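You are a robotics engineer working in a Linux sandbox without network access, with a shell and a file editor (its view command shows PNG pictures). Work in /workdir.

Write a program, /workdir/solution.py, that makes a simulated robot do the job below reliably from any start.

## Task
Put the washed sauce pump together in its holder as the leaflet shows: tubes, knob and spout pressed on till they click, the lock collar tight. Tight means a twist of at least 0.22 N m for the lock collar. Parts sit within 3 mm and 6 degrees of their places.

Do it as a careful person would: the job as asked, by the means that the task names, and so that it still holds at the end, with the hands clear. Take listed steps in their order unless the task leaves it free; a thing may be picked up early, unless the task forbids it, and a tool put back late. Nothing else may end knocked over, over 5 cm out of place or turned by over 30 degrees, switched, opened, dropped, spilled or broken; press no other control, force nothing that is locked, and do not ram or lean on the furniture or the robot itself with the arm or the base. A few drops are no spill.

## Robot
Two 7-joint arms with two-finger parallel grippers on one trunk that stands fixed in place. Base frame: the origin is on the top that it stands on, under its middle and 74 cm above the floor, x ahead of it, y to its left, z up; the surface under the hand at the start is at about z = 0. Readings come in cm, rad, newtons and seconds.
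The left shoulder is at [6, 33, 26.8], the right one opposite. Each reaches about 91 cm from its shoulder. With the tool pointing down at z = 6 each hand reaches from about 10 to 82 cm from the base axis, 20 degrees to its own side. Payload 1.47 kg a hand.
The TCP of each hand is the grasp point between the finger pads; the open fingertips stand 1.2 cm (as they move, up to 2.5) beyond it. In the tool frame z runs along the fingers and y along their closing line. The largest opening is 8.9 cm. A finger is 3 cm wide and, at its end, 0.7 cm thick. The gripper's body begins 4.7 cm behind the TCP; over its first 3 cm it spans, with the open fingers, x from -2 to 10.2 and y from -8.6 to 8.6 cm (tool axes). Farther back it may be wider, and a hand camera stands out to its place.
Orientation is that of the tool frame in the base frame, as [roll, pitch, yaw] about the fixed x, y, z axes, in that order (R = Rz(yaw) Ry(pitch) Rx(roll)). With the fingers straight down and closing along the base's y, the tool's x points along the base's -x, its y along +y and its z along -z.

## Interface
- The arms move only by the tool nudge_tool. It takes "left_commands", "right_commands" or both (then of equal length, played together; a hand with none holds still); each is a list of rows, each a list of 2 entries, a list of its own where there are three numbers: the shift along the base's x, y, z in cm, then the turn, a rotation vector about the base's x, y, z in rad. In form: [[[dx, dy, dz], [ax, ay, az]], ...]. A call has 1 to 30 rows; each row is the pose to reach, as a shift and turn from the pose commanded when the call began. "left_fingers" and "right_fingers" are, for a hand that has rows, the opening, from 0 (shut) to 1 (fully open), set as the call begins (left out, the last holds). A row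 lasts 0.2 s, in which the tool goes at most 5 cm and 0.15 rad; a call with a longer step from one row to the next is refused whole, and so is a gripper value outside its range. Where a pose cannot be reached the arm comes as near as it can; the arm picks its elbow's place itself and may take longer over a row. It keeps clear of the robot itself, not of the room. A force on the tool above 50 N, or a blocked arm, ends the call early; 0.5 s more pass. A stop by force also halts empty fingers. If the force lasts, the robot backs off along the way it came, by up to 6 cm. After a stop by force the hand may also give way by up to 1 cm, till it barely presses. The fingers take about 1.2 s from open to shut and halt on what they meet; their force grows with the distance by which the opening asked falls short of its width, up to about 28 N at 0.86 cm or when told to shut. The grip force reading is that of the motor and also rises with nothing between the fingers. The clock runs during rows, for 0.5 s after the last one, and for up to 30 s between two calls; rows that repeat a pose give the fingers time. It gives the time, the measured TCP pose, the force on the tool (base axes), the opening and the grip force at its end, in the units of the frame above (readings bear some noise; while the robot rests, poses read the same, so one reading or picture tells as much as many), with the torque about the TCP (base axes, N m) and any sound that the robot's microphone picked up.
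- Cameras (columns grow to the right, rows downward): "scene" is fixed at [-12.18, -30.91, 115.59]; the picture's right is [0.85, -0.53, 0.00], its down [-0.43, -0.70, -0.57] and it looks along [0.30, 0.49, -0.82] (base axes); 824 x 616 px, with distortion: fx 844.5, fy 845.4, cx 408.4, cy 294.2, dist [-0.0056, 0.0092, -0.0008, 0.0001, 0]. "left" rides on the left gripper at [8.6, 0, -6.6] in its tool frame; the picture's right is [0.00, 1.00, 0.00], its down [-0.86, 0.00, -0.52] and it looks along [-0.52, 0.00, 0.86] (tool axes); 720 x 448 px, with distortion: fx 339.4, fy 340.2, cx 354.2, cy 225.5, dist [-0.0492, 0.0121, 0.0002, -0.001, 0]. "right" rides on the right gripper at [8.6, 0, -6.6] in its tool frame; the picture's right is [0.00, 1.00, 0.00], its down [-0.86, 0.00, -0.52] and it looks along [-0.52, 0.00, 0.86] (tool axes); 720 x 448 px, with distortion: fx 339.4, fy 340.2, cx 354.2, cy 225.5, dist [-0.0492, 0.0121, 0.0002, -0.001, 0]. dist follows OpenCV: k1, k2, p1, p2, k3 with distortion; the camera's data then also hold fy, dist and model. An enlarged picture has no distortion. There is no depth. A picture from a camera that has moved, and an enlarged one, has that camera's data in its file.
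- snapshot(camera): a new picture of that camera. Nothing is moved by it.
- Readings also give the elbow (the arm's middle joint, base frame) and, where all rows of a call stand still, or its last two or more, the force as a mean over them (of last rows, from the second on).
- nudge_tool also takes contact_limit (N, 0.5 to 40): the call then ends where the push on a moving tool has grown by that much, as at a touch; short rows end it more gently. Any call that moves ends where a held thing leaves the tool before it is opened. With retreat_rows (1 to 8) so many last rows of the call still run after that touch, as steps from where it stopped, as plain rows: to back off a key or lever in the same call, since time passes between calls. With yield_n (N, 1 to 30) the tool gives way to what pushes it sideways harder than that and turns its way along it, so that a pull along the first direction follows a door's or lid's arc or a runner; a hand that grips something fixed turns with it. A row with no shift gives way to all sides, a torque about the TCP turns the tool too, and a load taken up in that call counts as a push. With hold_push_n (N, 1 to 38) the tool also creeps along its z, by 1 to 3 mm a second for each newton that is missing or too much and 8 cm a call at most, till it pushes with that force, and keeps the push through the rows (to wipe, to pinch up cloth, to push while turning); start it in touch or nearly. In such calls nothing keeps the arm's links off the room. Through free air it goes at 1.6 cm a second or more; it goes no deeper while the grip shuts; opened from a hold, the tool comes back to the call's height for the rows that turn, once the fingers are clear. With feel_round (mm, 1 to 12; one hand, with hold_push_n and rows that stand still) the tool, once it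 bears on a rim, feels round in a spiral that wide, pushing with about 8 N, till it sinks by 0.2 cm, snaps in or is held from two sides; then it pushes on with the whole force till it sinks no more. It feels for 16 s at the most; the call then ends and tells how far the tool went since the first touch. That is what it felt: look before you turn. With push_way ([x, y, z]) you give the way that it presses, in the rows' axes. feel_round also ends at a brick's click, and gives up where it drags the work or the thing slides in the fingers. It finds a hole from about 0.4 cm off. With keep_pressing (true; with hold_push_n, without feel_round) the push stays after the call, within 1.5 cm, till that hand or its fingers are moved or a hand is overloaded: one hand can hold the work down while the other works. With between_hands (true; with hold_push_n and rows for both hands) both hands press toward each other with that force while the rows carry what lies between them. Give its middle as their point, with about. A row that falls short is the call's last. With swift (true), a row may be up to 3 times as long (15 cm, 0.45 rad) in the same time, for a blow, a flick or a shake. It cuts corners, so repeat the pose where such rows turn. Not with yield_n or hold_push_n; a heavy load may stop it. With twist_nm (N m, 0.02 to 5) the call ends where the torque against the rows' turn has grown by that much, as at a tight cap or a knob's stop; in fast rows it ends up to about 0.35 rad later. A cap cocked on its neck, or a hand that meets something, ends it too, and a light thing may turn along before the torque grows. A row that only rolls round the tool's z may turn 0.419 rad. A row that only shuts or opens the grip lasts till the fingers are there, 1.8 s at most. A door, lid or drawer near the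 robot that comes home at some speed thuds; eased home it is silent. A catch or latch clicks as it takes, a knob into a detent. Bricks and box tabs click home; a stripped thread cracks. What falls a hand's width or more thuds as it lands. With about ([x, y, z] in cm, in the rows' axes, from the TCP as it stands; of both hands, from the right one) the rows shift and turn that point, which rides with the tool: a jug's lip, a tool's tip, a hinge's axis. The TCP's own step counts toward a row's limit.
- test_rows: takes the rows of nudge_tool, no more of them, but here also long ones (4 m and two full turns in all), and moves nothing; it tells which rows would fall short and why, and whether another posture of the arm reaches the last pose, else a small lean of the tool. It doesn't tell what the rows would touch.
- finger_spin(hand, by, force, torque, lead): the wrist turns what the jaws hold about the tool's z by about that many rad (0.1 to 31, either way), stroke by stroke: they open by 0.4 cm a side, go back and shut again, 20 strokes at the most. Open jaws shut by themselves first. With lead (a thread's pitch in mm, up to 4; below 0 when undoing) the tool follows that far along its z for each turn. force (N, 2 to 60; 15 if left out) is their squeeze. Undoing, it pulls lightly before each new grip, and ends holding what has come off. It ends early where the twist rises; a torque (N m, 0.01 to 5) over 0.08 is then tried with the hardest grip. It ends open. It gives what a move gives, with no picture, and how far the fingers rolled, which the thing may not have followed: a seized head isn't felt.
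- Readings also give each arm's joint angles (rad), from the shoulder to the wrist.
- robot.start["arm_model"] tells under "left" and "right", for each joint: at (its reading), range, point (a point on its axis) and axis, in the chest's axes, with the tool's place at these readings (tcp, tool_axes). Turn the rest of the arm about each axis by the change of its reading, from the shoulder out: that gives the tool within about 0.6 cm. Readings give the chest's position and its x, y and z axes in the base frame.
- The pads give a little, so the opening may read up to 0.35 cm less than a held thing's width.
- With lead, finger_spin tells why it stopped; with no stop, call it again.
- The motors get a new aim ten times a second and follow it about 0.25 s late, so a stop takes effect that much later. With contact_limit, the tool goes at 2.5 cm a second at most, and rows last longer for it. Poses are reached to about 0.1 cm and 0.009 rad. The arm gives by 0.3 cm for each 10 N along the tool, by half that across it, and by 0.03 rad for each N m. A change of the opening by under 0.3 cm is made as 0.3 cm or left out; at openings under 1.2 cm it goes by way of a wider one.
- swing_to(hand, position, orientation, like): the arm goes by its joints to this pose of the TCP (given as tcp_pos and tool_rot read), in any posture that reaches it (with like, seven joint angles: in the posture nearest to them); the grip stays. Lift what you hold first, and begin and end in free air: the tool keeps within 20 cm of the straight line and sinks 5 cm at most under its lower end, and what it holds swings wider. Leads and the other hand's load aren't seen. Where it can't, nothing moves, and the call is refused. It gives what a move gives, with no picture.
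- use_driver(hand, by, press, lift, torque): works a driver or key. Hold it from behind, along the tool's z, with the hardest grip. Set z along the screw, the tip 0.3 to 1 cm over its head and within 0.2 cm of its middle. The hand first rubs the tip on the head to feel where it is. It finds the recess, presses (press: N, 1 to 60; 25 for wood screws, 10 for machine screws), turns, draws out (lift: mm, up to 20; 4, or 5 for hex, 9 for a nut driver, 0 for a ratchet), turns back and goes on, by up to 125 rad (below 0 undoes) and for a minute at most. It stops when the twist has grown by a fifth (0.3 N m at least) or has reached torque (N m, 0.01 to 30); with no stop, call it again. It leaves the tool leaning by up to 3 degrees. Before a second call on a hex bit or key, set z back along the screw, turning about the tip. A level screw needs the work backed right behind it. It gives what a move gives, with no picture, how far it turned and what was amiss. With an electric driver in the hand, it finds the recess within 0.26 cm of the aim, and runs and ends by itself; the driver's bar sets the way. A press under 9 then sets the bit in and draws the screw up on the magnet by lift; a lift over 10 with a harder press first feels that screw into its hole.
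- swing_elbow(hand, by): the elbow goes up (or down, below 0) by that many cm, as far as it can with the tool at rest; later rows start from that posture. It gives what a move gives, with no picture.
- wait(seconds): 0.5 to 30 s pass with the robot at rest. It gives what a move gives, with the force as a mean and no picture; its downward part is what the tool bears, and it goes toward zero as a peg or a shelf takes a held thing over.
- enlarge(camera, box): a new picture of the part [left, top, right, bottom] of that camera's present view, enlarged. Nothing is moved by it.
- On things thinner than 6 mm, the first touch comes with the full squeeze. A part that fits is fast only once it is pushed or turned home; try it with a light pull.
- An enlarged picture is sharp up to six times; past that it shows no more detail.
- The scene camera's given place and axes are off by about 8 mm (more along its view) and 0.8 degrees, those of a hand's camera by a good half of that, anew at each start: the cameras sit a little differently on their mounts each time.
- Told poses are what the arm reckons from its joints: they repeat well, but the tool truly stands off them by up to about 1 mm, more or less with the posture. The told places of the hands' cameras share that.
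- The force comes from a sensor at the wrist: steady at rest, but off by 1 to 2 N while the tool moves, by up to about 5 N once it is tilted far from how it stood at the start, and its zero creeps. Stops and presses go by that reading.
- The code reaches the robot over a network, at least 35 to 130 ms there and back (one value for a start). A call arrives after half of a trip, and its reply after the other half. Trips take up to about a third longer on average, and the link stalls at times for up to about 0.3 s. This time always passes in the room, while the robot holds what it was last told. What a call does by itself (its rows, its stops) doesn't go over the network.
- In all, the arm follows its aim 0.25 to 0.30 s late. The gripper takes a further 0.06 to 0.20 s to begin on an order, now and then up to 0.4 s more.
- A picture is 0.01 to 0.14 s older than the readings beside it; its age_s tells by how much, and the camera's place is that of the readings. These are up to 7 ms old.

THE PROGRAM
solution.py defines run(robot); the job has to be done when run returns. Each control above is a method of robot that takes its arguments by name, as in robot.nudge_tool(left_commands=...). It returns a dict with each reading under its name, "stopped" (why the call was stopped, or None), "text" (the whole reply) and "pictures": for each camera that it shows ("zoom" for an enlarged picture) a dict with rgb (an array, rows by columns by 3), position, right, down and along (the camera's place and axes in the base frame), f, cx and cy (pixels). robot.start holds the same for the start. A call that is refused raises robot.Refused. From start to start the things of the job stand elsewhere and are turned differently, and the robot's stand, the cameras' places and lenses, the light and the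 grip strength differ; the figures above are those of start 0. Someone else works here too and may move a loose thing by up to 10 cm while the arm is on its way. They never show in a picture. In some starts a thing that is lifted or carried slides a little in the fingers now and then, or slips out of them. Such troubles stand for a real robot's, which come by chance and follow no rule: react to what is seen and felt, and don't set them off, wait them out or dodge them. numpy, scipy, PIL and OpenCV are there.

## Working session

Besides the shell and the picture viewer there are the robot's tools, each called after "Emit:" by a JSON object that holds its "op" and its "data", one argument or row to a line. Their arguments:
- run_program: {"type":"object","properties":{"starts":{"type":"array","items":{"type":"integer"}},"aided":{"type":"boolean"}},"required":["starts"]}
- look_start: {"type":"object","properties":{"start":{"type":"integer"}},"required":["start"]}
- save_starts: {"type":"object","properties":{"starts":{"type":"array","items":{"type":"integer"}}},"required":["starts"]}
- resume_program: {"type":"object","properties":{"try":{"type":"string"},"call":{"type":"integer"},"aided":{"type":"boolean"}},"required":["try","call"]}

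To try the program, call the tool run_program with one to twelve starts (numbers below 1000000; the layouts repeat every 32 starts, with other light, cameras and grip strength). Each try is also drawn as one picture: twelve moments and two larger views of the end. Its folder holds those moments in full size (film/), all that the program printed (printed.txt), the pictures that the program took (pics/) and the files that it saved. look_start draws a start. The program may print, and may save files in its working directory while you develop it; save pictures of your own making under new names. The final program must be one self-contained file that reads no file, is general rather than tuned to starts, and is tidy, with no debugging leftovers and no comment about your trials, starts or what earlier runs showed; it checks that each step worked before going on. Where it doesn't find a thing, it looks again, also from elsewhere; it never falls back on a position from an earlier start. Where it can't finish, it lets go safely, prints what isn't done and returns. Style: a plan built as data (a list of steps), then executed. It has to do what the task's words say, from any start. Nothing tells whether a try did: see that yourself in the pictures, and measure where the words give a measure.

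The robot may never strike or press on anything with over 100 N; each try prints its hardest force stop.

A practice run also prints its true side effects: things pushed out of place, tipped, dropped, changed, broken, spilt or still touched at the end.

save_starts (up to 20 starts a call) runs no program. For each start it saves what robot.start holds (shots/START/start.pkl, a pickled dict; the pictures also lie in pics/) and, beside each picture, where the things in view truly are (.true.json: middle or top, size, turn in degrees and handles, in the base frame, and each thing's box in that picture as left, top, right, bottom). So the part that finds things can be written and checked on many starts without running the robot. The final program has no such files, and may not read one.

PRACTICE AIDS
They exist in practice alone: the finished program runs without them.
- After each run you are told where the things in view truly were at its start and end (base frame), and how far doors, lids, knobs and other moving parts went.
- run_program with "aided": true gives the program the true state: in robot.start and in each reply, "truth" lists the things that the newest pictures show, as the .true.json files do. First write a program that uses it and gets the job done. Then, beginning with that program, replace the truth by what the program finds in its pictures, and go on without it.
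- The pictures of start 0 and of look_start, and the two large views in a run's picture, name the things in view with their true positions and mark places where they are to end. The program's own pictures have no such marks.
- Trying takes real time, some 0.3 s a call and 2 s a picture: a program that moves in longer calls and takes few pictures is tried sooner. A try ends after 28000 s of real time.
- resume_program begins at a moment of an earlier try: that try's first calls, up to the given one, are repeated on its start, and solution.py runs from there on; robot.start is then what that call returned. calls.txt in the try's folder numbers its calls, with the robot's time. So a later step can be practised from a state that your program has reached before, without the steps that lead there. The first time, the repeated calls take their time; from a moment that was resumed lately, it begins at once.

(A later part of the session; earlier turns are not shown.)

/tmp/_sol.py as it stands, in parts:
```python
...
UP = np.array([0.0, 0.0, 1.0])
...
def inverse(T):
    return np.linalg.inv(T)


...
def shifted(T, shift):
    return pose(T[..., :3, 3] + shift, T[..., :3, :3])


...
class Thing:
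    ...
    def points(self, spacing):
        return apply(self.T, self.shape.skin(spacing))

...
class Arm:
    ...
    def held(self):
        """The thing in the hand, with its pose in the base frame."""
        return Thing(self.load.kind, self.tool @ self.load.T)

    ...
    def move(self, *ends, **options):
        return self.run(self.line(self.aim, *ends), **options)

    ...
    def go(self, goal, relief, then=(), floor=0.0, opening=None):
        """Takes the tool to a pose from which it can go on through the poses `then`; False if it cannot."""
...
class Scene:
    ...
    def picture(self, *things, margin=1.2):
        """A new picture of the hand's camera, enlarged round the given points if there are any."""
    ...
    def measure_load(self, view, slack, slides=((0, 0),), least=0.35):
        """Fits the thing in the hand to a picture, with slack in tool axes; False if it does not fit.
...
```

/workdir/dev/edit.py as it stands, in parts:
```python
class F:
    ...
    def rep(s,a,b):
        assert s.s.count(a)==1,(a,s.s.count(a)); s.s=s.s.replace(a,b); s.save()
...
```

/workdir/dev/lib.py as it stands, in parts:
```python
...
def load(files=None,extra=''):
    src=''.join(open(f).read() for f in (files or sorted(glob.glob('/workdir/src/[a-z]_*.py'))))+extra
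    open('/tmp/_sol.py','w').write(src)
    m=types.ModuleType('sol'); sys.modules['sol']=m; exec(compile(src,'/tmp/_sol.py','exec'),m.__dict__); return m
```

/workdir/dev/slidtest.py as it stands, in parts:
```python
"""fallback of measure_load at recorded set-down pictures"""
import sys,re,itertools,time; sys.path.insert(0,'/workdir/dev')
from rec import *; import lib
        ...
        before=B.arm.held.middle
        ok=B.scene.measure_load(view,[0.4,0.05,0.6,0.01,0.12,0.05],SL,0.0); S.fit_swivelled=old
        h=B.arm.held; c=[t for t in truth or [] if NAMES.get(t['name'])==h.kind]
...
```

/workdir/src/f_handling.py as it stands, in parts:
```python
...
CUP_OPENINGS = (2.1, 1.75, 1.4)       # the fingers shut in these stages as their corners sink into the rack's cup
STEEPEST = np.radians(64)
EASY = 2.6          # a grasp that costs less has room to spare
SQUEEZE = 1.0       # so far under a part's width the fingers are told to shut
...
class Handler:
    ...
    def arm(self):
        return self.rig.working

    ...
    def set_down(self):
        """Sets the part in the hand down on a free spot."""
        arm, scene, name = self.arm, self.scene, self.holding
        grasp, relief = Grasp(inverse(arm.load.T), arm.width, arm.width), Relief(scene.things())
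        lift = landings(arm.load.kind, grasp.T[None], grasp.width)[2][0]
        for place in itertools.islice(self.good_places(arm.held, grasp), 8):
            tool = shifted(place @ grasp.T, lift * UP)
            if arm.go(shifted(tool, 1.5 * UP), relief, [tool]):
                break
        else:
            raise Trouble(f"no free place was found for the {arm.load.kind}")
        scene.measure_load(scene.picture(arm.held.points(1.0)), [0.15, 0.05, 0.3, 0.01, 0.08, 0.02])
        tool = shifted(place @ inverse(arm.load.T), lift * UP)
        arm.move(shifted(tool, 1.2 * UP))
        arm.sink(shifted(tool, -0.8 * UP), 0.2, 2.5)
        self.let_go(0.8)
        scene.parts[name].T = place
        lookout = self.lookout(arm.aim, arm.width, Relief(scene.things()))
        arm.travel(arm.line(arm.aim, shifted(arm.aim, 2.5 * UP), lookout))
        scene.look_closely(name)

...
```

```bash
cd /workdir; sed -i 's/^SL=.*/SL=tuple(itertools.product(np.arange(0,3.1,0.6),np.arange(-0.3,0.31,0.1)))/; s/\[0.4,0.05,0.6,0.01,0.12,0.05\]/[0.3,0.05,0.4,0.01,0.08,0.03]/' dev/slidtest.py; python dev/slidtest.py runs/039_start206 runs/044_start216; grep -n -B8 -A14 "^173 enl" runs/039_start206/log.txt | cut -c1-200
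```

```text
039_start206 173 plunger q0 0.24 Q [0.29 0.28 0.25 0.29 0.28 0.28 0.17 0.18 0.17 0.27 0.33 0.33 0.24 0.22 0.21 0.21 0.34 0.36 0.38 0.39 0.38 0.21 0.28 0.25 0.41 0.34 0.35 0.34 0.27 0.21 0.29 0.39 0.3
 0.29 0.28 0.21 0.22 0.29 0.36 0.3  0.22 0.31] err before [ 1.16 -0.46  2.35] after [ 0.98 -0.48  0.43] lean 2 7 0.4s
044_start216 445 tube q0 0.16 Q [0.32 0.26 0.23 0.17 0.21 0.27 0.3  0.32 0.31 0.22 0.21 0.28 0.28 0.3  0.36 0.26 0.19 0.19 0.27 0.35 0.35 0.35 0.28 0.19 0.24 0.34 0.43 0.31 0.27 0.25 0.22 0.23 0.56
 0.56 0.58 0.28 0.21 0.31 0.32 0.31 0.37 0.34] err before [-1.1   0.22  2.25] after [-0.18 -0.12 -0.07] lean 15 13 0.5s
11
177-  fit plunger q 0.65 moved [-0.04 -0.01  0.  ] [ 0.  -0.   0.1] at [16.95 64.76  1.04] lean 96.0 err [0.15 0.06 0.04] tilt 96
178-  shown plunger 0.52 sight 0.82 views 1
179-165 t240 nul 2 limit=4 p 18.03 64.78 5.63 r -3.14 0.633 0.131 F -0.5 -0.3 -0.5 M 0.05 -0.01 -0.02 w 3.04  
180-166 t241 nul 1  p 17.99 64.92 5.63 r -3.14 0.633 0.131 F -0.6 -0.2 -0.6 M 0.03 -0.01 -0.01 w 3.04  
181-167 t243 nul 7 limit=4 p 18.06 64.85 3.15 r -3.14 0.633 0.129 F -0.3 -0.5 -0.1 M 0.07 -0.03 -0.03 w 3.04  
182-168 t244 nul 1 fingers=0.0 p 18.04 64.86 3.15 r -3.138 0.633 0.129 F -0.7 -0.3 0.1 M 0.06 -0.09 -0.03 w 0.96  
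183-169 t245 nul 2  p 18.03 64.87 5.62 r -3.14 0.633 0.129 F -0.6 -0.4 -0.9 M 0.05 -0.08 -0.02 w 0.96  
184-171 t249 nul 16  p 12.35 61.38 8.32 r -3.14 -1.054 -0.349 F -0.1 -5.4 30.5 M -0.4 0.02 -0.09 w 0.96  
185:173 enlarge camera=left box=[151, 177, 509, 399]
186-  fit plunger q 0.24 moved [ 0.14 -0.09 -0.1 ] [ 1.6  3.5 -0.2] at [14.69 60.73  7.35] lean 3.1 err [ 1.39 -0.37  2.25] tilt 7
187-174 t252 nul 1  p 12.37 61.37 8.08 r -3.131 -1.056 -0.354 F 0.5 -4.0 30.3 M -0.36 -0.1 -0.11 w 0.96  
188-175 t253 nul 10 limit=2.5 p 12.51 61.28 7.39 r -3.126 -1.047 -0.359 F -0.1 0.2 -0.9 M -0.01 -0.02 -0.04 w 0.96 row 5: touch 
189-176 t254 nul 1 fingers=0.29 p 12.52 61.28 7.4 r -3.138 -1.04 -0.349 F 0.3 0.2 -0.6 M -0.03 -0.05 -0.05 w 2.56  
190-177 t256 nul 3  p 9.13 62.38 11.89 r -3.138 -1.04 -0.349 F 0.0 0.1 -0.6 M -0.03 -0.08 -0.03 w 2.56  
191-179 enlarge camera=left box=[227, 197, 459, 342]
192-  fit plunger q 0.26 moved [ 0.03  0.12 -0.03] [0.1 0.4 0. ] at [14.58 60.65  4.97] lean 0.4 err [ 0.88 -0.25 -0.03] tilt 0
193-  fit plunger q 0.26 moved [ 0.02 -0.01  0.  ] [-0. -0.  0.] at [14.6  60.64  5.  ] lean 0.0 err [ 0.9  -0.26  0.  ] tilt 0
194-  shown plunger 0.19 sight 0.84 views 1
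195-!! lay ready (plunger): the plunger is not where it was
196-== lay_ready plunger call 179 cpu 51
197-180 t259 nul 6  p 9.27 62.31 29.5 r -3.138 -1.039 -0.349 F 0.2 -0.1 -0.6 M -0.02 -0.06 0.0 w 2.56  
198-181 t260 nul 1 fingers=1.0 p 9.24 62.41 29.5 r -3.14 -1.04 -0.349 F 0.2 0.2 -0.6 M -0.03 -0.05 -0.03 w 8.88  
199-182 test left left hand would fall short: row 17 (row 17: joint 7 at its end (1 is at the shoulder); short by 0.1 cm and 0.087 rad; another posture of the arm reaches the last pose)
```

```bash
cd /workdir; cat > /tmp/ed.py <<'EOF'
import sys; sys.path.insert(0,'/workdir/dev')
from edit import F
f=F('f_handling.py')
f.rep('''            if arm.go(shifted(tool, 1.5 * UP), relief, [tool]):
''','''            if arm.go(shifted(tool, 3 * UP), relief, [tool]):
''')
f.rep('''        scene.measure_load(scene.picture(arm.held.points(1.0)), [0.15, 0.05, 0.3, 0.01, 0.08, 0.02])
        tool = shifted(place @ inverse(arm.load.T), lift * UP)
        arm.move(shifted(tool, 1.2 * UP))
''','''        view = scene.picture(arm.held.points(1.0))
        if not scene.measure_load(view, [0.15, 0.05, 0.3, 0.01, 0.08, 0.02]):
            scene.measure_load(view, [0.4, 0.05, 0.6, 0.01, 0.12, 0.05], SLIDES, 0.45)
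        tool = shifted(place @ inverse(arm.load.T), lift * UP)
        arm.move(shifted(tool, 1.2 * UP), contact_limit=4)
''')
f.rep('''STEEPEST = np.radians(64)
''','''SLIDES = tuple(itertools.product((0, 1.2, 2.4), (-0.2, 0, 0.2)))      # how a part may have slid down and tipped
STEEPEST = np.radians(64)
''')
EOF
python /tmp/ed.py; bash dev/build.sh; awk 'length>120' src/*.py
```

```text
(no output)
```

Emit:
{"op": "run_program", "data": {
  "starts": [217,218,219,221,222,223],
  "aided": true
}}

```text
start 217: the program ran to its end; ended at 1183 s after 789 calls; force stops 1, the hardest at 50 N; side effects: none; picture: runs/045_start217/film.png
truly, at the start (base frame, cm): valve ball middle [52.9, 28.3, 0.7], turned 35.0 degrees; valve ball middle [29.8, 25.4, 1.5], turned 9.0 degrees; return spring middle [43.0, 2.8, 2.6], turned -124.0 degrees; plunger middle [39.6, 10.4, 4.3], turned 60.0 degrees; pump cover middle [33.8, -14.1, 0.4], turned 13.0 degrees; portion ring middle [16.9, -1.7, 0.6], turned -132.0 degrees; portion ring middle [44.6, -10.9, 0.6], turned -6.0 degrees; pump barrel middle [37.5, 10.0, 2.0], turned 74.0 degrees; outlet tube middle [44.5, 17.5, 6.8], turned -90.0 degrees; lock collar middle [20.7, -20.3, 0.9], turned -130.0 degrees; red knob middle [20.1, -10.9, 1.5], turned 130.0 degrees; swivel spout middle [16.6, 4.5, 1.6], turned -174.0 degrees; sauce pump leaflet middle [61.2, 1.4, 13.3], turned -91.0 degrees; grey wash jet middle [45.0, -41.5, 1.8], turned -90.0 degrees; brass rinse nozzle middle [40.0, -41.5, 1.8], turned -90.0 degrees; valve foot middle [30.0, 1.5, 2.3], turned -90.0 degrees
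truly, at the end (base frame, cm): plunger middle [30.1, 3.4, 13.6], turned -97.0 degrees; pump cover middle [30.0, 1.4, 10.9], turned -93.0 degrees; portion ring middle [30.1, 3.4, 14.8], turned -162.0 degrees; portion ring middle [30.1, 3.5, 13.6], turned 40.0 degrees; pump barrel middle [30.0, 3.5, 7.6], turned 163.0 degrees; outlet tube middle [30.0, -1.5, 8.6], turned 120.0 degrees; lock collar middle [30.1, 3.5, 12.2], turned -137.0 degrees; red knob middle [30.1, 3.4, 18.9], turned 130.0 degrees; swivel spout middle [30.0, -4.3, 14.8], turned -90.0 degrees; valve foot middle [30.0, 1.5, 2.3], turned -91.0 degrees; sauce pump leaflet middle [61.2, 1.4, 13.3], turned -91.0 degrees; wide wash arm middle [23.5, -70.5, 1.2], turned -90.0 degrees
clear foot (the foot): the barrel is not where it was
press on (tube): the tube left the fingers
bridge (cover): the fingers did not shut on the cover
the pump is put together

start 218: the program ran to its end; ended at 943 s after 607 calls; force stops 0; side effects: none; picture: runs/045_start218/film.png
truly, at the start (base frame, cm): valve ball middle [29.9, 18.3, 1.5], turned -77.0 degrees; valve ball middle [39.9, 22.4, 1.5], turned -44.0 degrees; return spring middle [33.9, 22.8, 3.1], turned 101.0 degrees; plunger middle [12.9, -3.0, 5.0], turned -61.0 degrees; pump cover middle [41.7, 7.8, 1.3], turned -169.0 degrees; portion ring middle [22.6, 7.9, 0.6], turned -57.0 degrees; portion ring middle [24.8, -18.2, 0.6], turned -82.0 degrees; pump barrel middle [15.4, 12.2, 2.1], turned -155.0 degrees; outlet tube middle [44.5, 17.5, 6.8], turned -90.0 degrees; lock collar middle [23.8, -29.1, 0.9], turned -77.0 degrees; red knob middle [35.1, -24.5, 1.5], turned -17.0 degrees; swivel spout middle [34.5, -15.2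, 1.6], turned -70.0 degrees; sauce pump leaflet middle [61.4, 1.5, 13.3], turned -90.0 degrees; valve foot middle [30.0, 1.5, 2.3], turned -90.0 degrees; brass rinse nozzle middle [40.0, -41.5, 1.8], turned -90.0 degrees; grey wash jet middle [35.0, -41.5, 1.8], turned -90.0 degrees
truly, at the end (base frame, cm): plunger middle [30.1, 3.4, 13.6], turned -107.0 degrees; pump cover middle [30.0, 1.5, 10.9], turned -93.0 degrees; portion ring middle [30.1, 3.4, 13.6], turned 52.0 degrees; portion ring middle [30.1, 3.4, 14.8], turned -82.0 degrees; pump barrel middle [30.1, 3.5, 7.6], turned -131.0 degrees; outlet tube middle [30.0, -1.6, 8.6], turned -46.0 degrees; lock collar middle [30.1, 3.5, 12.2], turned -86.0 degrees; red knob middle [30.1, 3.4, 18.9], turned 163.0 degrees; swivel spout middle [30.0, -4.3, 14.8], turned -90.0 degrees; valve foot middle [30.0, 1.4, 2.3], turned -91.0 degrees; sauce pump leaflet middle [61.4, 1.5, 13.3], turned -90.0 degrees; wide wash arm middle [23.5, -70.5, 1.2], turned -90.0 degrees
the pump is put together

start 219: the program ran to its end; ended at 884 s after 566 calls; force stops 0; side effects: none; picture: runs/045_start219/film.png
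truly, at the start (base frame, cm): valve ball middle [26.6, 49.7, 1.5], turned -173.0 degrees; valve ball middle [37.9, 50.5, 1.5], turned -45.0 degrees; return spring middle [27.4, 64.8, 2.3], turned 33.0 degrees; plunger middle [30.8, 51.3, 5.8], turned -107.0 degrees; pump cover middle [29.1, 15.3, 0.4], turned -66.0 degrees; portion ring middle [7.2, 11.6, 0.6], turned 164.0 degrees; portion ring middle [27.7, 4.4, 0.6], turned -23.0 degrees; outlet tube middle [44.5, 47.5, 6.8], turned -90.0 degrees; lock collar middle [43.7, 14.9, 0.9], turned -164.0 degrees; red knob middle [18.3, 16.4, 1.5], turned 104.0 degrees; swivel spout middle [34.2, -0.6, 1.6], turned -179.0 degrees; grey wash jet middle [45.0, -11.5, 1.8], turned -90.0 degrees; brass rinse nozzle middle [40.0, -11.5, 1.8], turned -90.0 degrees; grey wash jet middle [35.0, -11.5, 1.8], turned -90.0 degrees; brass rinse nozzle middle [45.0, -16.5, 1.8], turned -90.0 degrees; grey wash jet middle [40.0, -16.5, 1.8], turned -90.0 degrees
truly, at the end (base frame, cm): plunger middle [30.0, 33.5, 13.6], turned 73.0 degrees; pump cover middle [30.0, 31.5, 10.9], turned -91.0 degrees; portion ring middle [30.0, 33.5, 13.6], turned 40.0 degrees; portion ring middle [30.0, 33.6, 14.8], turned 158.0 degrees; pump barrel middle [30.1, 33.5, 7.6], turned 32.0 degrees; outlet tube middle [30.0, 28.5, 8.6], turned -105.0 degrees; lock collar middle [30.1, 33.5, 12.2], turned -125.0 degrees; red knob middle [30.0, 33.5, 18.9], turned -174.0 degrees; swivel spout middle [30.0, 25.7, 14.8], turned -90.0 degrees; valve foot middle [30.0, 31.5, 2.3], turned -91.0 degrees; sauce pump leaflet middle [59.7, 32.7, 13.3], turned -92.0 degrees
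the pump is put together

start 221: the program ran to its end; ended at 1198 s after 783 calls; force stops 0; side effects: none; picture: runs/045_start221/film.png
truly, at the start (base frame, cm): valve ball middle [18.9, 40.3, 0.7], turned 34.0 degrees; valve ball middle [39.1, 52.5, 1.5], turned -60.0 degrees; return spring middle [47.5, 39.2, 2.3], turned 26.0 degrees; plunger middle [33.8, 51.0, 5.8], turned -72.0 degrees; pump cover middle [34.6, 15.5, 1.6], turned 128.0 degrees; portion ring middle [34.0, 14.5, 0.6], turned -77.0 degrees; portion ring middle [25.7, 6.6, 0.6], turned 6.0 degrees; pump barrel middle [17.4, 56.1, 2.0], turned -121.0 degrees; outlet tube middle [44.5, 47.5, 6.8], turned -90.0 degrees; lock collar middle [46.7, 30.8, 0.9], turned -96.0 degrees; red knob middle [10.0, 12.2, 1.5], turned 151.0 degrees; swivel spout middle [33.0, 40.3, 1.6], turned 4.0 degrees; brass rinse nozzle middle [40.0, -11.5, 1.8], turned -90.0 degrees; grey wash jet middle [35.0, -11.5, 1.8], turned -90.0 degrees; grey wash jet middle [45.0, -11.5, 1.8], turned -90.0 degrees; brass rinse nozzle middle [30.0, -11.5, 1.8], turned -90.0 degrees
truly, at the end (base frame, cm): plunger middle [30.2, 33.5, 13.6], turned 108.0 degrees; pump cover middle [30.1, 31.5, 10.9], turned -91.0 degrees; portion ring middle [30.1, 33.5, 14.8], turned -91.0 degrees; portion ring middle [30.2, 33.6, 13.6], turned 7.0 degrees; pump barrel middle [30.1, 33.5, 7.6], turned -158.0 degrees; outlet tube middle [30.0, 28.5, 8.6], turned 90.0 degrees; lock collar middle [30.1, 33.5, 12.2], turned -53.0 degrees; red knob middle [30.2, 33.5, 18.9], turned 174.0 degrees; swivel spout middle [30.1, 25.7, 14.8], turned -90.0 degrees; valve foot middle [30.1, 31.5, 2.3], turned -90.0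 degrees; sauce pump leaflet middle [61.6, 33.4, 13.3], turned -90.0 degrees
press on (barrel): the barrel left the fingers
bridge (cover): the fingers did not shut on the cover
the pump is put together

start 222: the program ran to its end; ended at 848 s after 536 calls; force stops 0; side effects: none; picture: runs/045_start222/film.png
truly, at the start (base frame, cm): valve ball middle [31.5, 20.4, 1.5], turned 144.0 degrees; valve ball middle [28.4, 16.7, 1.5], turned 80.0 degrees; return spring middle [30.9, 28.1, 3.1], turned -98.0 degrees; plunger middle [24.1, 14.7, 5.8], turned -100.0 degrees; pump cover middle [16.2, 7.1, 0.4], turned 14.0 degrees; portion ring middle [38.2, 3.1, 0.6], turned 52.0 degrees; portion ring middle [13.7, -21.2, 0.6], turned -173.0 degrees; pump barrel middle [24.2, 25.8, 2.8], turned 69.0 degrees; outlet tube middle [44.5, 17.5, 6.8], turned -90.0 degrees; lock collar middle [18.0, -9.6, 0.9], turned 95.0 degrees; red knob middle [39.0, -22.8, 1.5], turned -139.0 degrees; swivel spout middle [41.0, -9.1, 1.6], turned -142.0 degrees; sauce pump leaflet middle [60.3, 1.7, 13.3], turned -90.0 degrees; valve foot middle [30.0, 1.5, 2.3], turned -90.0 degrees; grey wash jet middle [35.0, -41.5, 1.8], turned -90.0 degrees; brass rinse nozzle middle [40.0, -41.5, 1.8], turned -90.0 degrees
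truly, at the end (base frame, cm): plunger middle [30.0, 3.4, 13.6], turned 64.0 degrees; pump cover middle [30.0, 1.4, 10.9], turned -92.0 degrees; portion ring middle [30.0, 3.4, 14.8], turned -126.0 degrees; portion ring middle [30.0, 3.4, 13.6], turned 82.0 degrees; pump barrel middle [30.0, 3.5, 7.6], turned 173.0 degrees; outlet tube middle [30.0, -1.5, 8.6], turned -105.0 degrees; lock collar middle [30.0, 3.5, 12.2], turned -1.0 degrees; red knob middle [30.0, 3.4, 18.9], turned 41.0 degrees; swivel spout middle [30.0, -4.3, 14.8], turned -90.0 degrees; valve foot middle [30.0, 1.5, 2.3], turned -90.0 degrees; sauce pump leaflet middle [60.3, 1.7, 13.3], turned -90.0 degrees; wide wash arm middle [23.5, -70.5, 1.2], turned -90.0 degrees
the pump is put together

start 223: the program ran to its end; ended at 981 s after 613 calls; force stops 0; side effects: none; picture: runs/045_start223/film.png
truly, at the start (base frame, cm): valve ball middle [38.5, 9.4, 0.7], turned -4.0 degrees; valve ball middle [49.6, -4.4, 0.7], turned 1.0 degrees; return spring middle [41.6, 26.0, 3.1], turned -127.0 degrees; plunger middle [40.3, 7.2, 2.4], turned -157.0 degrees; pump cover middle [42.1, 0.8, 1.6], turned -85.0 degrees; portion ring middle [11.4, 1.2, 0.6], turned 91.0 degrees; portion ring middle [41.2, -14.8, 0.6], turned 101.0 degrees; pump barrel middle [29.4, 23.1, 2.9], turned -114.0 degrees; outlet tube middle [44.5, 17.5, 6.8], turned -90.0 degrees; lock collar middle [14.8, -6.5, 0.9], turned -162.0 degrees; red knob middle [22.6, 8.3, 1.5], turned -147.0 degrees; swivel spout middle [31.5, -10.9, 1.6], turned -28.0 degrees; brass rinse nozzle middle [40.0, -41.5, 1.8], turned -90.0 degrees; grey wash jet middle [45.0, -41.5, 1.8], turned -90.0 degrees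; grey wash jet middle [35.0, -41.5, 1.8], turned -90.0 degrees; brass rinse nozzle middle [30.0, -41.5, 1.8], turned -90.0 degrees
truly, at the end (base frame, cm): plunger middle [30.1, 3.5, 13.6], turned 145.0 degrees; pump cover middle [30.0, 1.5, 10.9], turned -91.0 degrees; portion ring middle [30.1, 3.5, 14.8], turned -136.0 degrees; portion ring middle [30.1, 3.5, 13.6], turned 11.0 degrees; pump barrel middle [30.0, 3.5, 7.6], turned -92.0 degrees; outlet tube middle [30.0, -1.5, 8.6], turned 179.0 degrees; lock collar middle [30.0, 3.5, 12.2], turned 177.0 degrees; red knob middle [30.1, 3.5, 18.9], turned -145.0 degrees; swivel spout middle [30.0, -4.3, 14.8], turned -90.0 degrees; valve foot middle [30.0, 1.5, 2.3], turned -91.0 degrees; sauce pump leaflet middle [61.4, 1.5, 13.3], turned -90.0 degrees; wide wash arm middle [23.5, -70.5, 1.2], turned -90.0 degrees
the pump is put together
```

```bash
cd /workdir; python dev/align.py --fixed runs/045*; python dev/align.py runs/044*; for s in 217 221; do grep -n -B14 "did not shut on the cover" runs/045_start$s/log.txt | cut -c1-200; done; grep -n -B6 -A6 "50 N\|force on the tool" runs/045_start217/log.txt | cut -c1-220 | head -40
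```

```text
barrel   6 miss mean [ 0.02 -0.04] rms [0.02 0.04] without D rms [0.02 0.04] D rms [0. 0.] guide err rms [0.06 0.04]
tube     6 miss mean [-0.01 -0.06] rms [0.07 0.07] without D rms [0.07 0.07] D rms [0. 0.] guide err rms [0.07 0.04]
spring   6 miss mean [0.   0.05] rms [0.02 0.07] without D rms [0.02 0.07] D rms [0. 0.] guide err rms [0.08 0.05]
plunger  6 miss mean [ 0.01 -0.  ] rms [0.07 0.04] without D rms [0.07 0.04] D rms [0. 0.] guide err rms [0.08 0.08]
collar   6 miss mean [-0.01  0.02] rms [0.03 0.04] without D rms [0.03 0.04] D rms [0. 0.] guide err rms [0.06 0.03]
ring     12 miss mean [ 0.01 -0.02] rms [0.05 0.06] without D rms [0.05 0.06] D rms [0. 0.] guide err rms [0.04 0.05]
knob     6 miss mean [ 0.02 -0.05] rms [0.07 0.06] without D rms [0.07 0.06] D rms [0. 0.] guide err rms [0.05 0.04]
barrel   6 miss mean [0.11 0.04] rms [0.13 0.08] without D rms [0.02 0.04] D rms [0.14 0.11] guide err rms [0.06 0.15]
tube     6 miss mean [0.14 0.01] rms [0.18 0.09] without D rms [0.05 0.09] D rms [0.15 0.12] guide err rms [0.08 0.12]
spring   6 miss mean [0.09 0.12] rms [0.12 0.19] without D rms [0.09 0.16] D rms [0.15 0.11] guide err rms [0.04 0.17]
plunger  6 miss mean [0.15 0.06] rms [0.16 0.1 ] without D rms [0.02 0.05] D rms [0.15 0.11] guide err rms [0.04 0.17]
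collar   6 miss mean [0.13 0.06] rms [0.16 0.11] without D rms [0.04 0.05] D rms [0.14 0.11] guide err rms [0.08 0.11]
ring     12 miss mean [0.15 0.07] rms [0.16 0.13] without D rms [0.03 0.05] D rms [0.15 0.12] guide err rms [0.06 0.12]
knob     6 miss mean [0.17 0.02] rms [0.18 0.11] without D rms [0.06 0.06] D rms [0.15 0.12] guide err rms [0.06 0.13]
514-  fit barrel q 0.46 moved [ 0.01 -0.06 -0.  ] [ 0.3  0.2 -0. ] at [30.    3.17  7.52] lean 4.7 err [ 0.   -0.33 -0.08] tilt 0
515-465 t664 nul 1 fingers=0.85 p 30.01 3.59 18.66 r 3.14 0.002 -1.569 F 0.2 -0.4 -0.3 M 0.04 0.06 0.0 w 7.65  
516-467 t668 nul 18  p 35.79 -13.48 8.84 r 3.142 0.002 0.235 F 0.2 -0.2 -0.1 M 0.01 0.05 0.0 w 7.65  
517-  APPROACH cover True w 5.6 open 7.6 tilt 0
518-469 enlarge camera=left box=[159, 107, 554, 353]
519-  fit cover q 0.94 moved [-0.08 -0.11 -0.1 ] [ 0.1 -0.3  0. ] at [ 33.81 -14.12   0.3 ] lean 0.3 err [ 0.01 -0.02 -0.1 ] tilt 0
520-  fit cover q 0.90 moved [-0.02 -0.01  0.  ] [ 0.2 -0.7 -0. ] at [ 33.88 -14.11   0.43] lean 1.0 err [ 0.08 -0.01  0.03] tilt 0
521-  fit cover q 0.85 moved [-0.01  0.    0.  ] [-0.  0.  0.] at [ 33.87 -14.11   0.4 ] lean 0.0 err [ 0.07 -0.01  0.  ] tilt 0
522-  shown cover 0.80 sight 0.65 views 1
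523-470 t672 nul 2 limit=4 p 35.78 -13.59 4.87 r 3.14 0.002 0.235 F 0.2 -0.3 0.0 M 0.06 0.06 0.0 w 7.65  
524-471 t674 nul 7 limit=4 p 35.8 -13.61 2.45 r 3.136 0.002 0.234 F 0.1 -0.6 1.8 M -0.04 0.03 -0.01 w 7.68  
525-472 t676 nul 1 fingers=0.52 p 35.92 -13.81 2.83 r 3.131 0.002 0.236 F 0.7 -1.9 6.1 M -0.12 0.05 -0.01 w 4.73  
526-473 t678 nul 1 fingers=0.85 p 35.94 -13.76 2.84 r 3.131 0.0 0.236 F 0.4 -0.3 -0.1 M 0.04 0.09 -0.02 w 7.62  
527-474 t679 nul 1  p 35.71 -13.55 5.3 r -3.14 -0.002 0.236 F 0.1 -0.4 -0.2 M 0.04 0.04 0.01 w 7.62  
528:!! bridge (cover): the fingers did not shut on the cover
483-  fit barrel q 0.72 moved [-0.04  0.11  0.  ] [-1.1  0.1 -0. ] at [29.96 33.61  7.54] lean 1.1 err [ 0.06  0.11 -0.06] tilt 0
484-  fit barrel q 0.54 moved [-0.02  0.09  0.  ] [-0.6  0.3 -0. ] at [29.98 33.44  7.54] lean 3.3 err [ 0.08 -0.06 -0.06] tilt 0
485-449 t658 nul 1 fingers=0.85 p 30.01 33.59 18.59 r 3.136 0.0 -1.576 F 0.0 0.1 0.0 M -0.05 0.01 -0.01 w 7.55  
486-451 t662 nul 21  p 41.03 6.73 8.8 r -3.142 0.002 0.562 F -0.4 -0.1 0.1 M -0.02 -0.05 -0.01 w 7.55  
487-  APPROACH cover True w 5.6 open 7.6 tilt 0
488-453 enlarge camera=left box=[153, 123, 528, 356]
489-  fit cover q 0.93 moved [-0.03 -0.   -0.03] [ 0.1 -0.2 -0. ] at [39.29  5.66  0.37] lean 0.3 err [ 0.09 -0.14 -0.03] tilt 0
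490-  fit cover q 0.90 moved [0.01 0.01 0.  ] [-0.  0.  0.] at [39.3   5.67  0.4 ] lean 0.0 err [ 0.1  -0.13  0.  ] tilt 0
491-  shown cover 0.86 sight 0.65 views 1
492-454 t666 nul 2 limit=4 p 41.01 6.71 4.86 r 3.14 0.002 0.562 F -0.2 0.0 0.1 M -0.01 -0.02 -0.01 w 7.55  
493-455 t668 nul 7 limit=4 p 41.01 6.78 2.33 r 3.14 0.002 0.562 F 0.0 0.1 0.0 M -0.04 0.0 0.01 w 7.55  
494-456 t670 nul 1 fingers=0.52 p 41.03 6.77 2.4 r 3.14 0.0 0.562 F -0.1 0.1 2.0 M 0.0 -0.05 0.01 w 4.56  
495-457 t671 nul 1 fingers=0.85 p 41.0 6.79 2.36 r 3.14 0.0 0.562 F 0.0 -0.1 0.0 M -0.01 0.0 0.0 w 7.55  
496-458 t672 nul 1  p 41.02 6.75 5.37 r 3.14 0.0 0.562 F 0.2 0.1 0.0 M -0.02 0.03 0.0 w 7.55  
497:!! bridge (cover): the fingers did not shut on the cover
291-265 t390 nul 3  p 30.01 3.29 13.59 r 3.14 0.005 -1.564 F 0.5 0.2 7.6 M 0.03 0.09 0.03 w 3.47  
292-266 t392 nul 3  p 30.01 3.26 13.56 r 3.14 0.005 -1.564 F -0.1 1.0 11.1 M 0.07 0.15 0.01 w 3.47  
293-267 t393 nul 3  p 30.02 3.25 13.49 r 3.14 0.0 -1.564 F -0.7 0.2 13.0 M -0.03 0.19 0.0 w 3.47  
294-268 t394 nul 3  p 30.03 3.27 13.44 r 3.141 -0.002 -1.564 F -0.4 0.1 16.0 M -0.04 0.18 0.02 w 3.47  
295-269 t395 nul 3  p 30.03 3.24 13.4 r -3.14 0.002 -1.564 F -0.5 1.4 19.4 M 0.1 0.16 0.02 w 3.47  
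296-270 t397 nul 3  p 30.01 3.27 13.38 r -3.138 -0.003 -1.564 F -0.7 0.6 21.5 M 0.05 0.17 0.01 w 3.47  
297:271 t398 nul 3  p 29.95 3.45 12.97 r -3.136 -0.002 -1.562 F -0.6 0.8 -0.4 M -0.05 0.07 0.0 w 3.47 row 3: the force on the tool passed its limit at 50 N (the readings ar {'heard': 'snap'}
298-272 t399 nul 1  p 29.99 3.42 12.97 r -3.138 -0.002 -1.564 F -0.6 1.2 -2.4 M 0.0 0.13 -0.02 w 3.47  
299-273 t400 nul 1 fingers=0.53 p 30.01 3.39 13.08 r -3.138 -0.002 -1.564 F 0.4 0.1 0.0 M -0.03 0.09 0.0 w 4.73  
300-274 t401 nul 2  p 29.92 3.36 16.56 r -3.136 -0.002 -1.564 F 0.2 0.1 0.1 M -0.04 0.04 -0.01 w 4.73  
301-276 enlarge camera=left box=[184, 130, 519, 339]
302-  fit barrel q 0.76 moved [-0.12  0.01 -0.01] [ 0.7 -0.3  0.1] at [29.97  3.5   7.54] lean 0.7 err [-0.03  0.   -0.06] tilt 0
303-  shown barrel 0.69 sight 0.61 views 1
```

View /workdir/runs/045_start217/film.png

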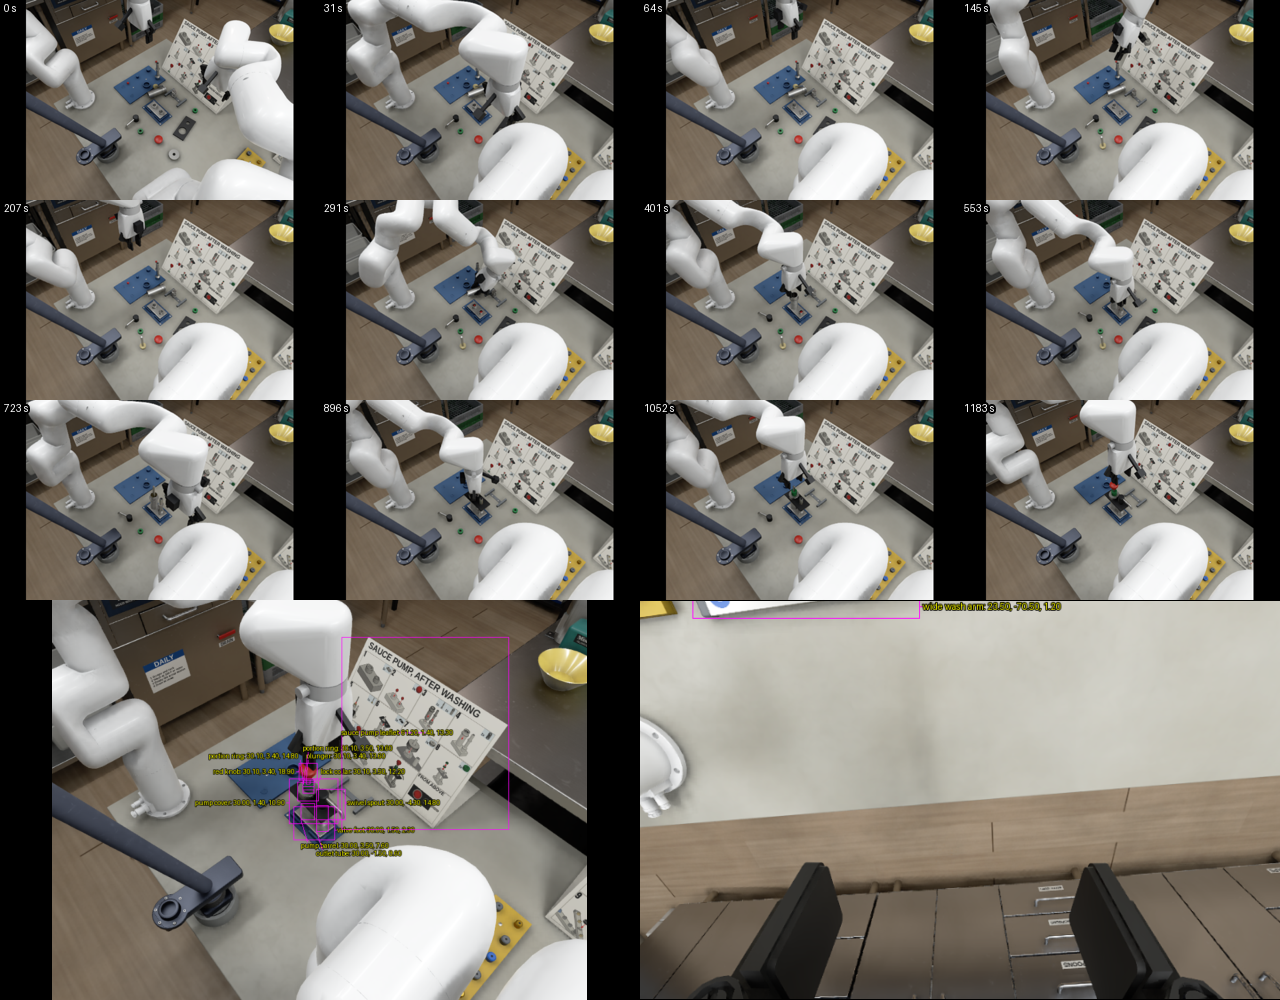

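```bash
cd /workdir; grep -c "did not shut on the cover" runs/0[2-4]*/log.txt | grep -v ":0"; grep -n -A8 '"cover"' src/b_shapes.py | head -40; grep -n -A60 "did not shut on the cover" runs/045_start221/log.txt | grep -v snapshot | grep -v " nul 2[0-9]\| nul 1[0-9]" | cut -c1-200 | head -50; ls runs/045_start221/pics | wc -l
```

```text
runs/022_start173/log.txt:1
runs/044_start212/log.txt:1
runs/045_start217/log.txt:1
runs/045_start221/log.txt:1
182:    "cover": Shape(Block((-6, -2.8, 0), (6, 2.8, 0.8), "black", holes=((-2, 1.88), (3, 0.88)))),
183-    "collar": Shape(Lathe([(0, 2.3, 1.85), (1.3, 2.3, 1.85), (1.3, 2.3, 0.6), (1.7, 2.3, 0.6)], "steel")),
184-    "ring": Shape(Lathe([(0, 1.3, 0.64), (1.2, 1.3, 0.64)], "green")),
185-    "knob": Shape(Lathe([(0, 1.1, 0.5), (1.6, 1.1, 0.5), (1.6, 1.9, 0), (2.5, 1.9, 0), (2.74, 1.3, 0),
186-                         (2.9, 0, 0)], "red")),
187-    "spout": Shape(Lathe([(0, 1.4, 0.85), (1.5, 1.4, 0.85), (1.5, 1.4, 0), (2.78, 1.4, 0), (3.1, 1.1, 0)], "black"),
188-                   rod((1.4, 0, 2.2), (5.7, 0, 2.2), 0.45, "steel"), rod((5.7, 0, 2.2), (6.7, 0, 1.05), 0.45, "steel")),
189-    "foot": Shape(Block((-2.47, -4.93, 0.4), (2.47, 4.93, 2.5)),
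190-                  post(*BIG, [(2.6, 1.44, 0.83), (3.98, 1.44, 0.83), (4.1, 1.33, 0.83)]),
497:!! bridge (cover): the fingers did not shut on the cover
498-== bridge cover call 458 cpu 75
499-459 t674 nul 3  p 40.98 6.8 14.46 r 3.14 0.0 0.562 F -0.2 0.1 -0.4 M -0.04 -0.03 -0.01 w 7.55  
500-460 t675 nul 1 fingers=0.58 p 41.0 6.79 14.47 r 3.14 0.0 0.562 F -0.3 0.0 -0.2 M -0.03 -0.04 -0.01 w 5.15  
502-464 enlarge camera=left box=[141, 54, 544, 305]
503-  fit tube q 0.68 moved [0.04 0.01 0.  ] [ 0.  0. -0.] at [30.  28.6  8.6] lean 0.3 err [0.1 0.1 0. ] tilt 0
504-  fit barrel q 0.50 moved [ 0.02 -0.11  0.  ] [ 0.5 -0.4  0. ] at [29.98 33.76  7.54] lean 2.4 err [ 0.08  0.26 -0.06] tilt 0
505-  fit barrel q 0.63 moved [ 0.03 -0.1  -0.  ] [ 0.4 -0.2  0. ] at [30.   33.62  7.54] lean 0.9 err [ 0.1   0.12 -0.06] tilt 0
506-  fit barrel q 0.70 moved [0.04 0.   0.  ] [-0.1 -0.  -0. ] at [30.   33.58  7.54] lean 0.7 err [ 0.1   0.08 -0.06] tilt 0
507-  fit barrel q 0.59 moved [0.04 0.07 0.  ] [-0.6  0.  -0. ] at [30.   33.49  7.54] lean 1.8 err [ 0.1  -0.01 -0.06] tilt 0
508-  fit barrel q 0.52 moved [0.02 0.11 0.  ] [-0.8 -0.2 -0. ] at [29.98 33.39  7.53] lean 3.4 err [ 0.08 -0.11 -0.07] tilt 0
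509-465 t682 nul 4  p 29.95 33.61 29.5 r 3.138 -0.002 -1.576 F 0.1 0.0 -0.3 M -0.03 0.03 -0.01 w 5.15  
510-466 t684 nul 1 fingers=1.0 p 29.96 33.61 29.49 r 3.136 -0.002 -1.576 F 0.1 0.1 -0.4 M -0.04 0.02 -0.01 w 8.88  
511-468 t691 nul 30  p 44.41 52.18 30.71 r 3.14 0.003 2.127 F -0.2 0.1 -0.2 M -0.02 -0.03 -0.01 w 8.88  
512-469 t693 nul 9  p 46.17 59.62 31.01 r -3.141 0.0 3.14 F -0.1 0.0 -0.1 M -0.02 -0.01 -0.01 w 8.88  
514-473 t697 nul 9  p 26.6 53.47 31.02 r -3.141 0.002 3.14 F -0.1 0.2 -0.2 M -0.04 0.0 -0.02 w 8.88  
516-477 t700 nul 3  p 26.6 53.48 30.01 r -3.141 0.0 3.138 F -0.3 0.1 -0.1 M -0.03 -0.06 -0.01 w 8.88  
517-478 t706 swl 0  p 34.89 30.8 30.0 r 3.14 0.0 -2.775 F 0.0 0.3 -0.1 M -0.05 0.0 -0.01 w 8.88  
518-480 t708 nul 3  p 34.93 30.8 30.97 r 3.14 0.0 -2.773 F 0.0 0.0 -0.1 M -0.02 0.01 -0.01 w 8.88  
520-484 t712 nul 9  p 25.07 11.1 30.97 r -3.14 -0.002 -3.14 F 0.1 0.3 -0.1 M -0.05 0.04 -0.01 w 8.88  
522-488 t716 nul 9  p 46.17 3.61 31.0 r -3.14 -0.004 -3.14 F -0.2 0.2 0.1 M -0.04 -0.02 -0.02 w 8.88  
526-496 t724 nul 3  p 33.08 21.66 29.98 r 3.141 -0.001 -1.574 F 0.1 -0.2 0.0 M 0.02 0.02 -0.01 w 8.88  
527-497 t726 swl 0  p 42.47 12.23 29.97 r -3.138 0.003 -0.002 F 0.1 0.4 -0.2 M -0.08 0.03 0.0 w 8.88  
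528-499 t728 nul 3  p 43.51 11.59 30.99 r -3.14 0.003 -0.002 F -0.1 0.1 0.0 M -0.03 0.0 -0.01 w 8.88  
530-503 t732 nul 9  p 24.14 10.37 30.97 r 3.141 0.0 -0.001 F 0.1 0.1 -0.1 M -0.03 0.04 -0.01 w 8.88  
534-511 t739 nul 3  p 43.52 31.61 29.95 r -3.14 0.0 0.0 F -0.2 0.1 0.1 M -0.03 -0.01 -0.02 w 8.88  
535-512 t741 swl 0  p 25.57 54.34 29.93 r 3.138 -0.002 0.003 F 0.1 0.0 -0.1 M -0.01 0.04 0.0 w 8.88  
536-514 t742 nul 3  p 25.62 54.32 31.0 r 3.139 0.0 0.003 F 0.1 0.0 -0.1 M -0.02 0.04 -0.02 w 8.88  
538-518 t746 nul 8  p 43.53 51.56 30.95 r 3.138 0.0 0.003 F -0.1 0.3 0.0 M -0.04 0.02 0.0 w 8.88  
542-  shown ring 0.66 sight 4.35 views 12
543-  shown ring 0.68 sight 6.52 views 12
544-  shown collar 0.67 sight 5.91 views 12
545-  shown knob 0.68 sight 3.04 views 12
546-  shown spout 0.63 sight 6.14 views 12
547-  SEARCH cover 0.75 [31.69 -0.37  0.4 ] lean 0.0 err [0.09 0.03 0.  ] tilt 0
548-525 t756 nul 1 fingers=0.85 p 33.12 49.54 31.0 r 3.14 0.0 1.571 F 0.1 0.1 0.1 M -0.03 0.05 -0.01 w 7.55  
549-527 t757 nul 3  p 33.13 49.59 29.98 r 3.14 0.0 1.571 F 0.1 0.0 0.1 M -0.02 0.03 -0.01 w 7.55  
550-528 t760 swl 0  p 33.13 0.93 30.01 r -3.141 -0.002 0.56 F 0.1 0.1 0.3 M 0.0 0.02 -0.01 w 7.55  
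552-  APPROACH cover True w 5.6 open 7.6 tilt 0
553-532 enlarge camera=left box=[154, 121, 530, 355]
554-  fit cover q 0.93 moved [-0.09 -0.13 -0.05] [ 0.1 -0.2 -0. ] at [31.61 -0.51  0.35] lean 0.2 err [ 0.01 -0.11 -0.05] tilt 0
555-  fit cover q 0.89 moved [0.02 0.01 0.  ] [-0.  0. -0.] at [31.63 -0.5   0.4 ] lean 0.0 err [ 0.03 -0.1   0.  ] tilt 0
556-  shown cover 0.84 sight 0.65 views 1
557-533 t766 nul 2 limit=4 p 33.32 0.57 4.84 r -3.141 0.0 0.56 F 0.1 0.1 0.1 M -0.03 0.04 -0.01 w 7.55  
238
```

```bash
cd /workdir; for d in runs/045_start217 runs/044_start212; do grep -n -B9 "did not shut on the cover" $d/log.txt | grep "fit cover" | tail -1; grep -A90 "did not shut on the cover" $d/log.txt | grep "SEARCH cover"; done; cat dev/fin.py | head -30; python dev/fin.py 217 218 219 221 222 223 2>&1 | tail -20
```

```text
521-  fit cover q 0.85 moved [-0.01  0.    0.  ] [-0.  0.  0.] at [ 33.87 -14.11   0.4 ] lean 0.0 err [ 0.07 -0.01  0.  ] tilt 0
  SEARCH cover 0.79 [ 32.22 -20.49   0.4 ] lean 0.0 err [0.02 0.11 0.  ] tilt 0
147-  fit cover q 0.41 moved [0.19 0.03 0.  ] [-0.   0.  -0.7] at [ 39.52 -14.8    1.2 ] lean 0.0 err [ 0.22  0.2  -0.2 ] tilt 11
  SEARCH cover 0.79 [44.05 -8.    0.4 ] lean 0.0 err [0.05 0.2  0.  ] tilt 0
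"""last true poses of the parts at the pump, relative to their places: python dev/fin.py START..."""
import sys; sys.path.insert(0,'/workdir/dev')
from rec import *
for s in sys.argv[1:]:
    last={}; foot=None
    for n,r in enumerate(stream(rdir(s)+'/replies.pkl')):
        T=(r if n==0 else r[1]); T=T.get('truth') if isinstance(T,dict) else None
        for t in T or []:
            if t['name']=='valve foot' and foot is None: foot=np.array([round(t['centre'][0]),round(t['centre'][1]*2)/2,0])
        for t in T or []:
            if foot is not None and np.linalg.norm((t['centre']-foot)[:2])<8 and t['centre'][2]>2:
                k=t['name'].split()[-1]; k+=str(int(t['centre'][2]>14.3)) if k=='ring' else str(int(t['centre'][1]<foot[1])) if k=='ball' else ''
                last[k]=(n,np.array(t['centre'])-foot,t['yaw'],t['tilt'])
    print('#',s,' | '.join(f"{k}@{n} {c[0]:.1f},{c[1]:.1f},{c[2]:.1f} t{t}"+(f' y{y:.0f}' if k in('cover','spout','foot') else '') for k,(n,c,y,t) in last.items() if 'ball' not in k))
# 217 foot@789 0.0,0.0,2.3 t0 y-91 | barrel@789 0.0,2.0,7.6 t0 | tube@789 0.0,-3.0,8.6 t0 | spring@789 -0.2,2.0,6.4 t0 | plunger@789 0.1,1.9,13.6 t0 | cover@789 0.0,-0.1,10.9 t0 y-93 | collar@789 0.1,2.0,12.2 t0 | ring1@789 0.1,1.9,14.8 t0 | ring0@789 0.1,2.0,13.6 t0 | knob@789 0.1,1.9,18.9 t0 | spout@789 0.0,-5.8,14.8 t0 y-90
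# 218 foot@607 0.0,-0.1,2.3 t0 y-91 | barrel@607 0.1,2.0,7.6 t0 | tube@607 0.0,-3.1,8.6 t0 | spring@607 0.1,2.0,6.4 t0 | plunger@607 0.1,1.9,13.6 t0 | cover@607 0.0,0.0,10.9 t0 y-93 | collar@607 0.1,2.0,12.2 t0 | ring1@607 0.1,1.9,14.8 t0 | ring0@607 0.1,1.9,13.6 t0 | knob@607 0.1,1.9,18.9 t0 | spout@607 0.0,-5.8,14.8 t0 y-90
# 219 foot@566 0.0,0.0,2.3 t0 y-91 | barrel@566 0.1,2.0,7.6 t0 | tube@566 0.0,-3.0,8.6 t0 | spring@566 0.0,2.1,6.4 t0 | plunger@566 0.0,2.0,13.6 t0 | cover@566 0.0,0.0,10.9 t0 y-91 | collar@566 0.1,2.0,12.2 t0 | ring1@566 0.0,2.1,14.8 t0 | ring0@566 0.0,2.0,13.6 t0 | knob@566 0.0,2.0,18.9 t0 | spout@566 0.0,-5.8,14.8 t0 y-90
# 221 foot@783 0.1,0.0,2.3 t0 y-90 | barrel@783 0.1,2.0,7.6 t0 | tube@783 0.0,-3.0,8.6 t0 | spring@783 0.1,1.9,6.4 t0 | plunger@783 0.2,2.0,13.6 t0 | cover@783 0.1,0.0,10.9 t0 y-91 | collar@783 0.1,2.0,12.2 t0 | ring1@783 0.1,2.0,14.8 t0 | ring0@783 0.2,2.1,13.6 t0 | knob@783 0.2,2.0,18.9 t0 | spout@783 0.1,-5.8,14.8 t0 y-90
# 222 foot@536 0.0,0.0,2.3 t0 y-90 | barrel@536 0.0,2.0,7.6 t0 | tube@536 0.0,-3.0,8.6 t0 | spring@536 0.0,2.0,6.4 t0 | plunger@536 0.0,1.9,13.6 t0 | cover@536 0.0,-0.1,10.9 t0 y-92 | collar@536 0.0,2.0,12.2 t0 | ring1@536 0.0,1.9,14.8 t0 | ring0@536 0.0,1.9,13.6 t0 | knob@536 0.0,1.9,18.9 t0 | spout@536 0.0,-5.8,14.8 t0 y-90
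# 223 foot@613 0.0,0.0,2.3 t0 y-91 | barrel@613 0.0,2.0,7.6 t0 | tube@613 0.0,-3.0,8.6 t0 | spring@613 0.1,2.0,6.4 t0 | plunger@613 0.1,2.0,13.6 t0 | cover@613 0.0,0.0,10.9 t0 y-91 | collar@613 0.0,2.0,12.2 t0 | ring1@613 0.1,2.0,14.8 t0 | ring0@613 0.1,2.0,13.6 t0 | knob@613 0.1,2.0,18.9 t0 | spout@613 0.0,-5.8,14.8 t0 y-90
```

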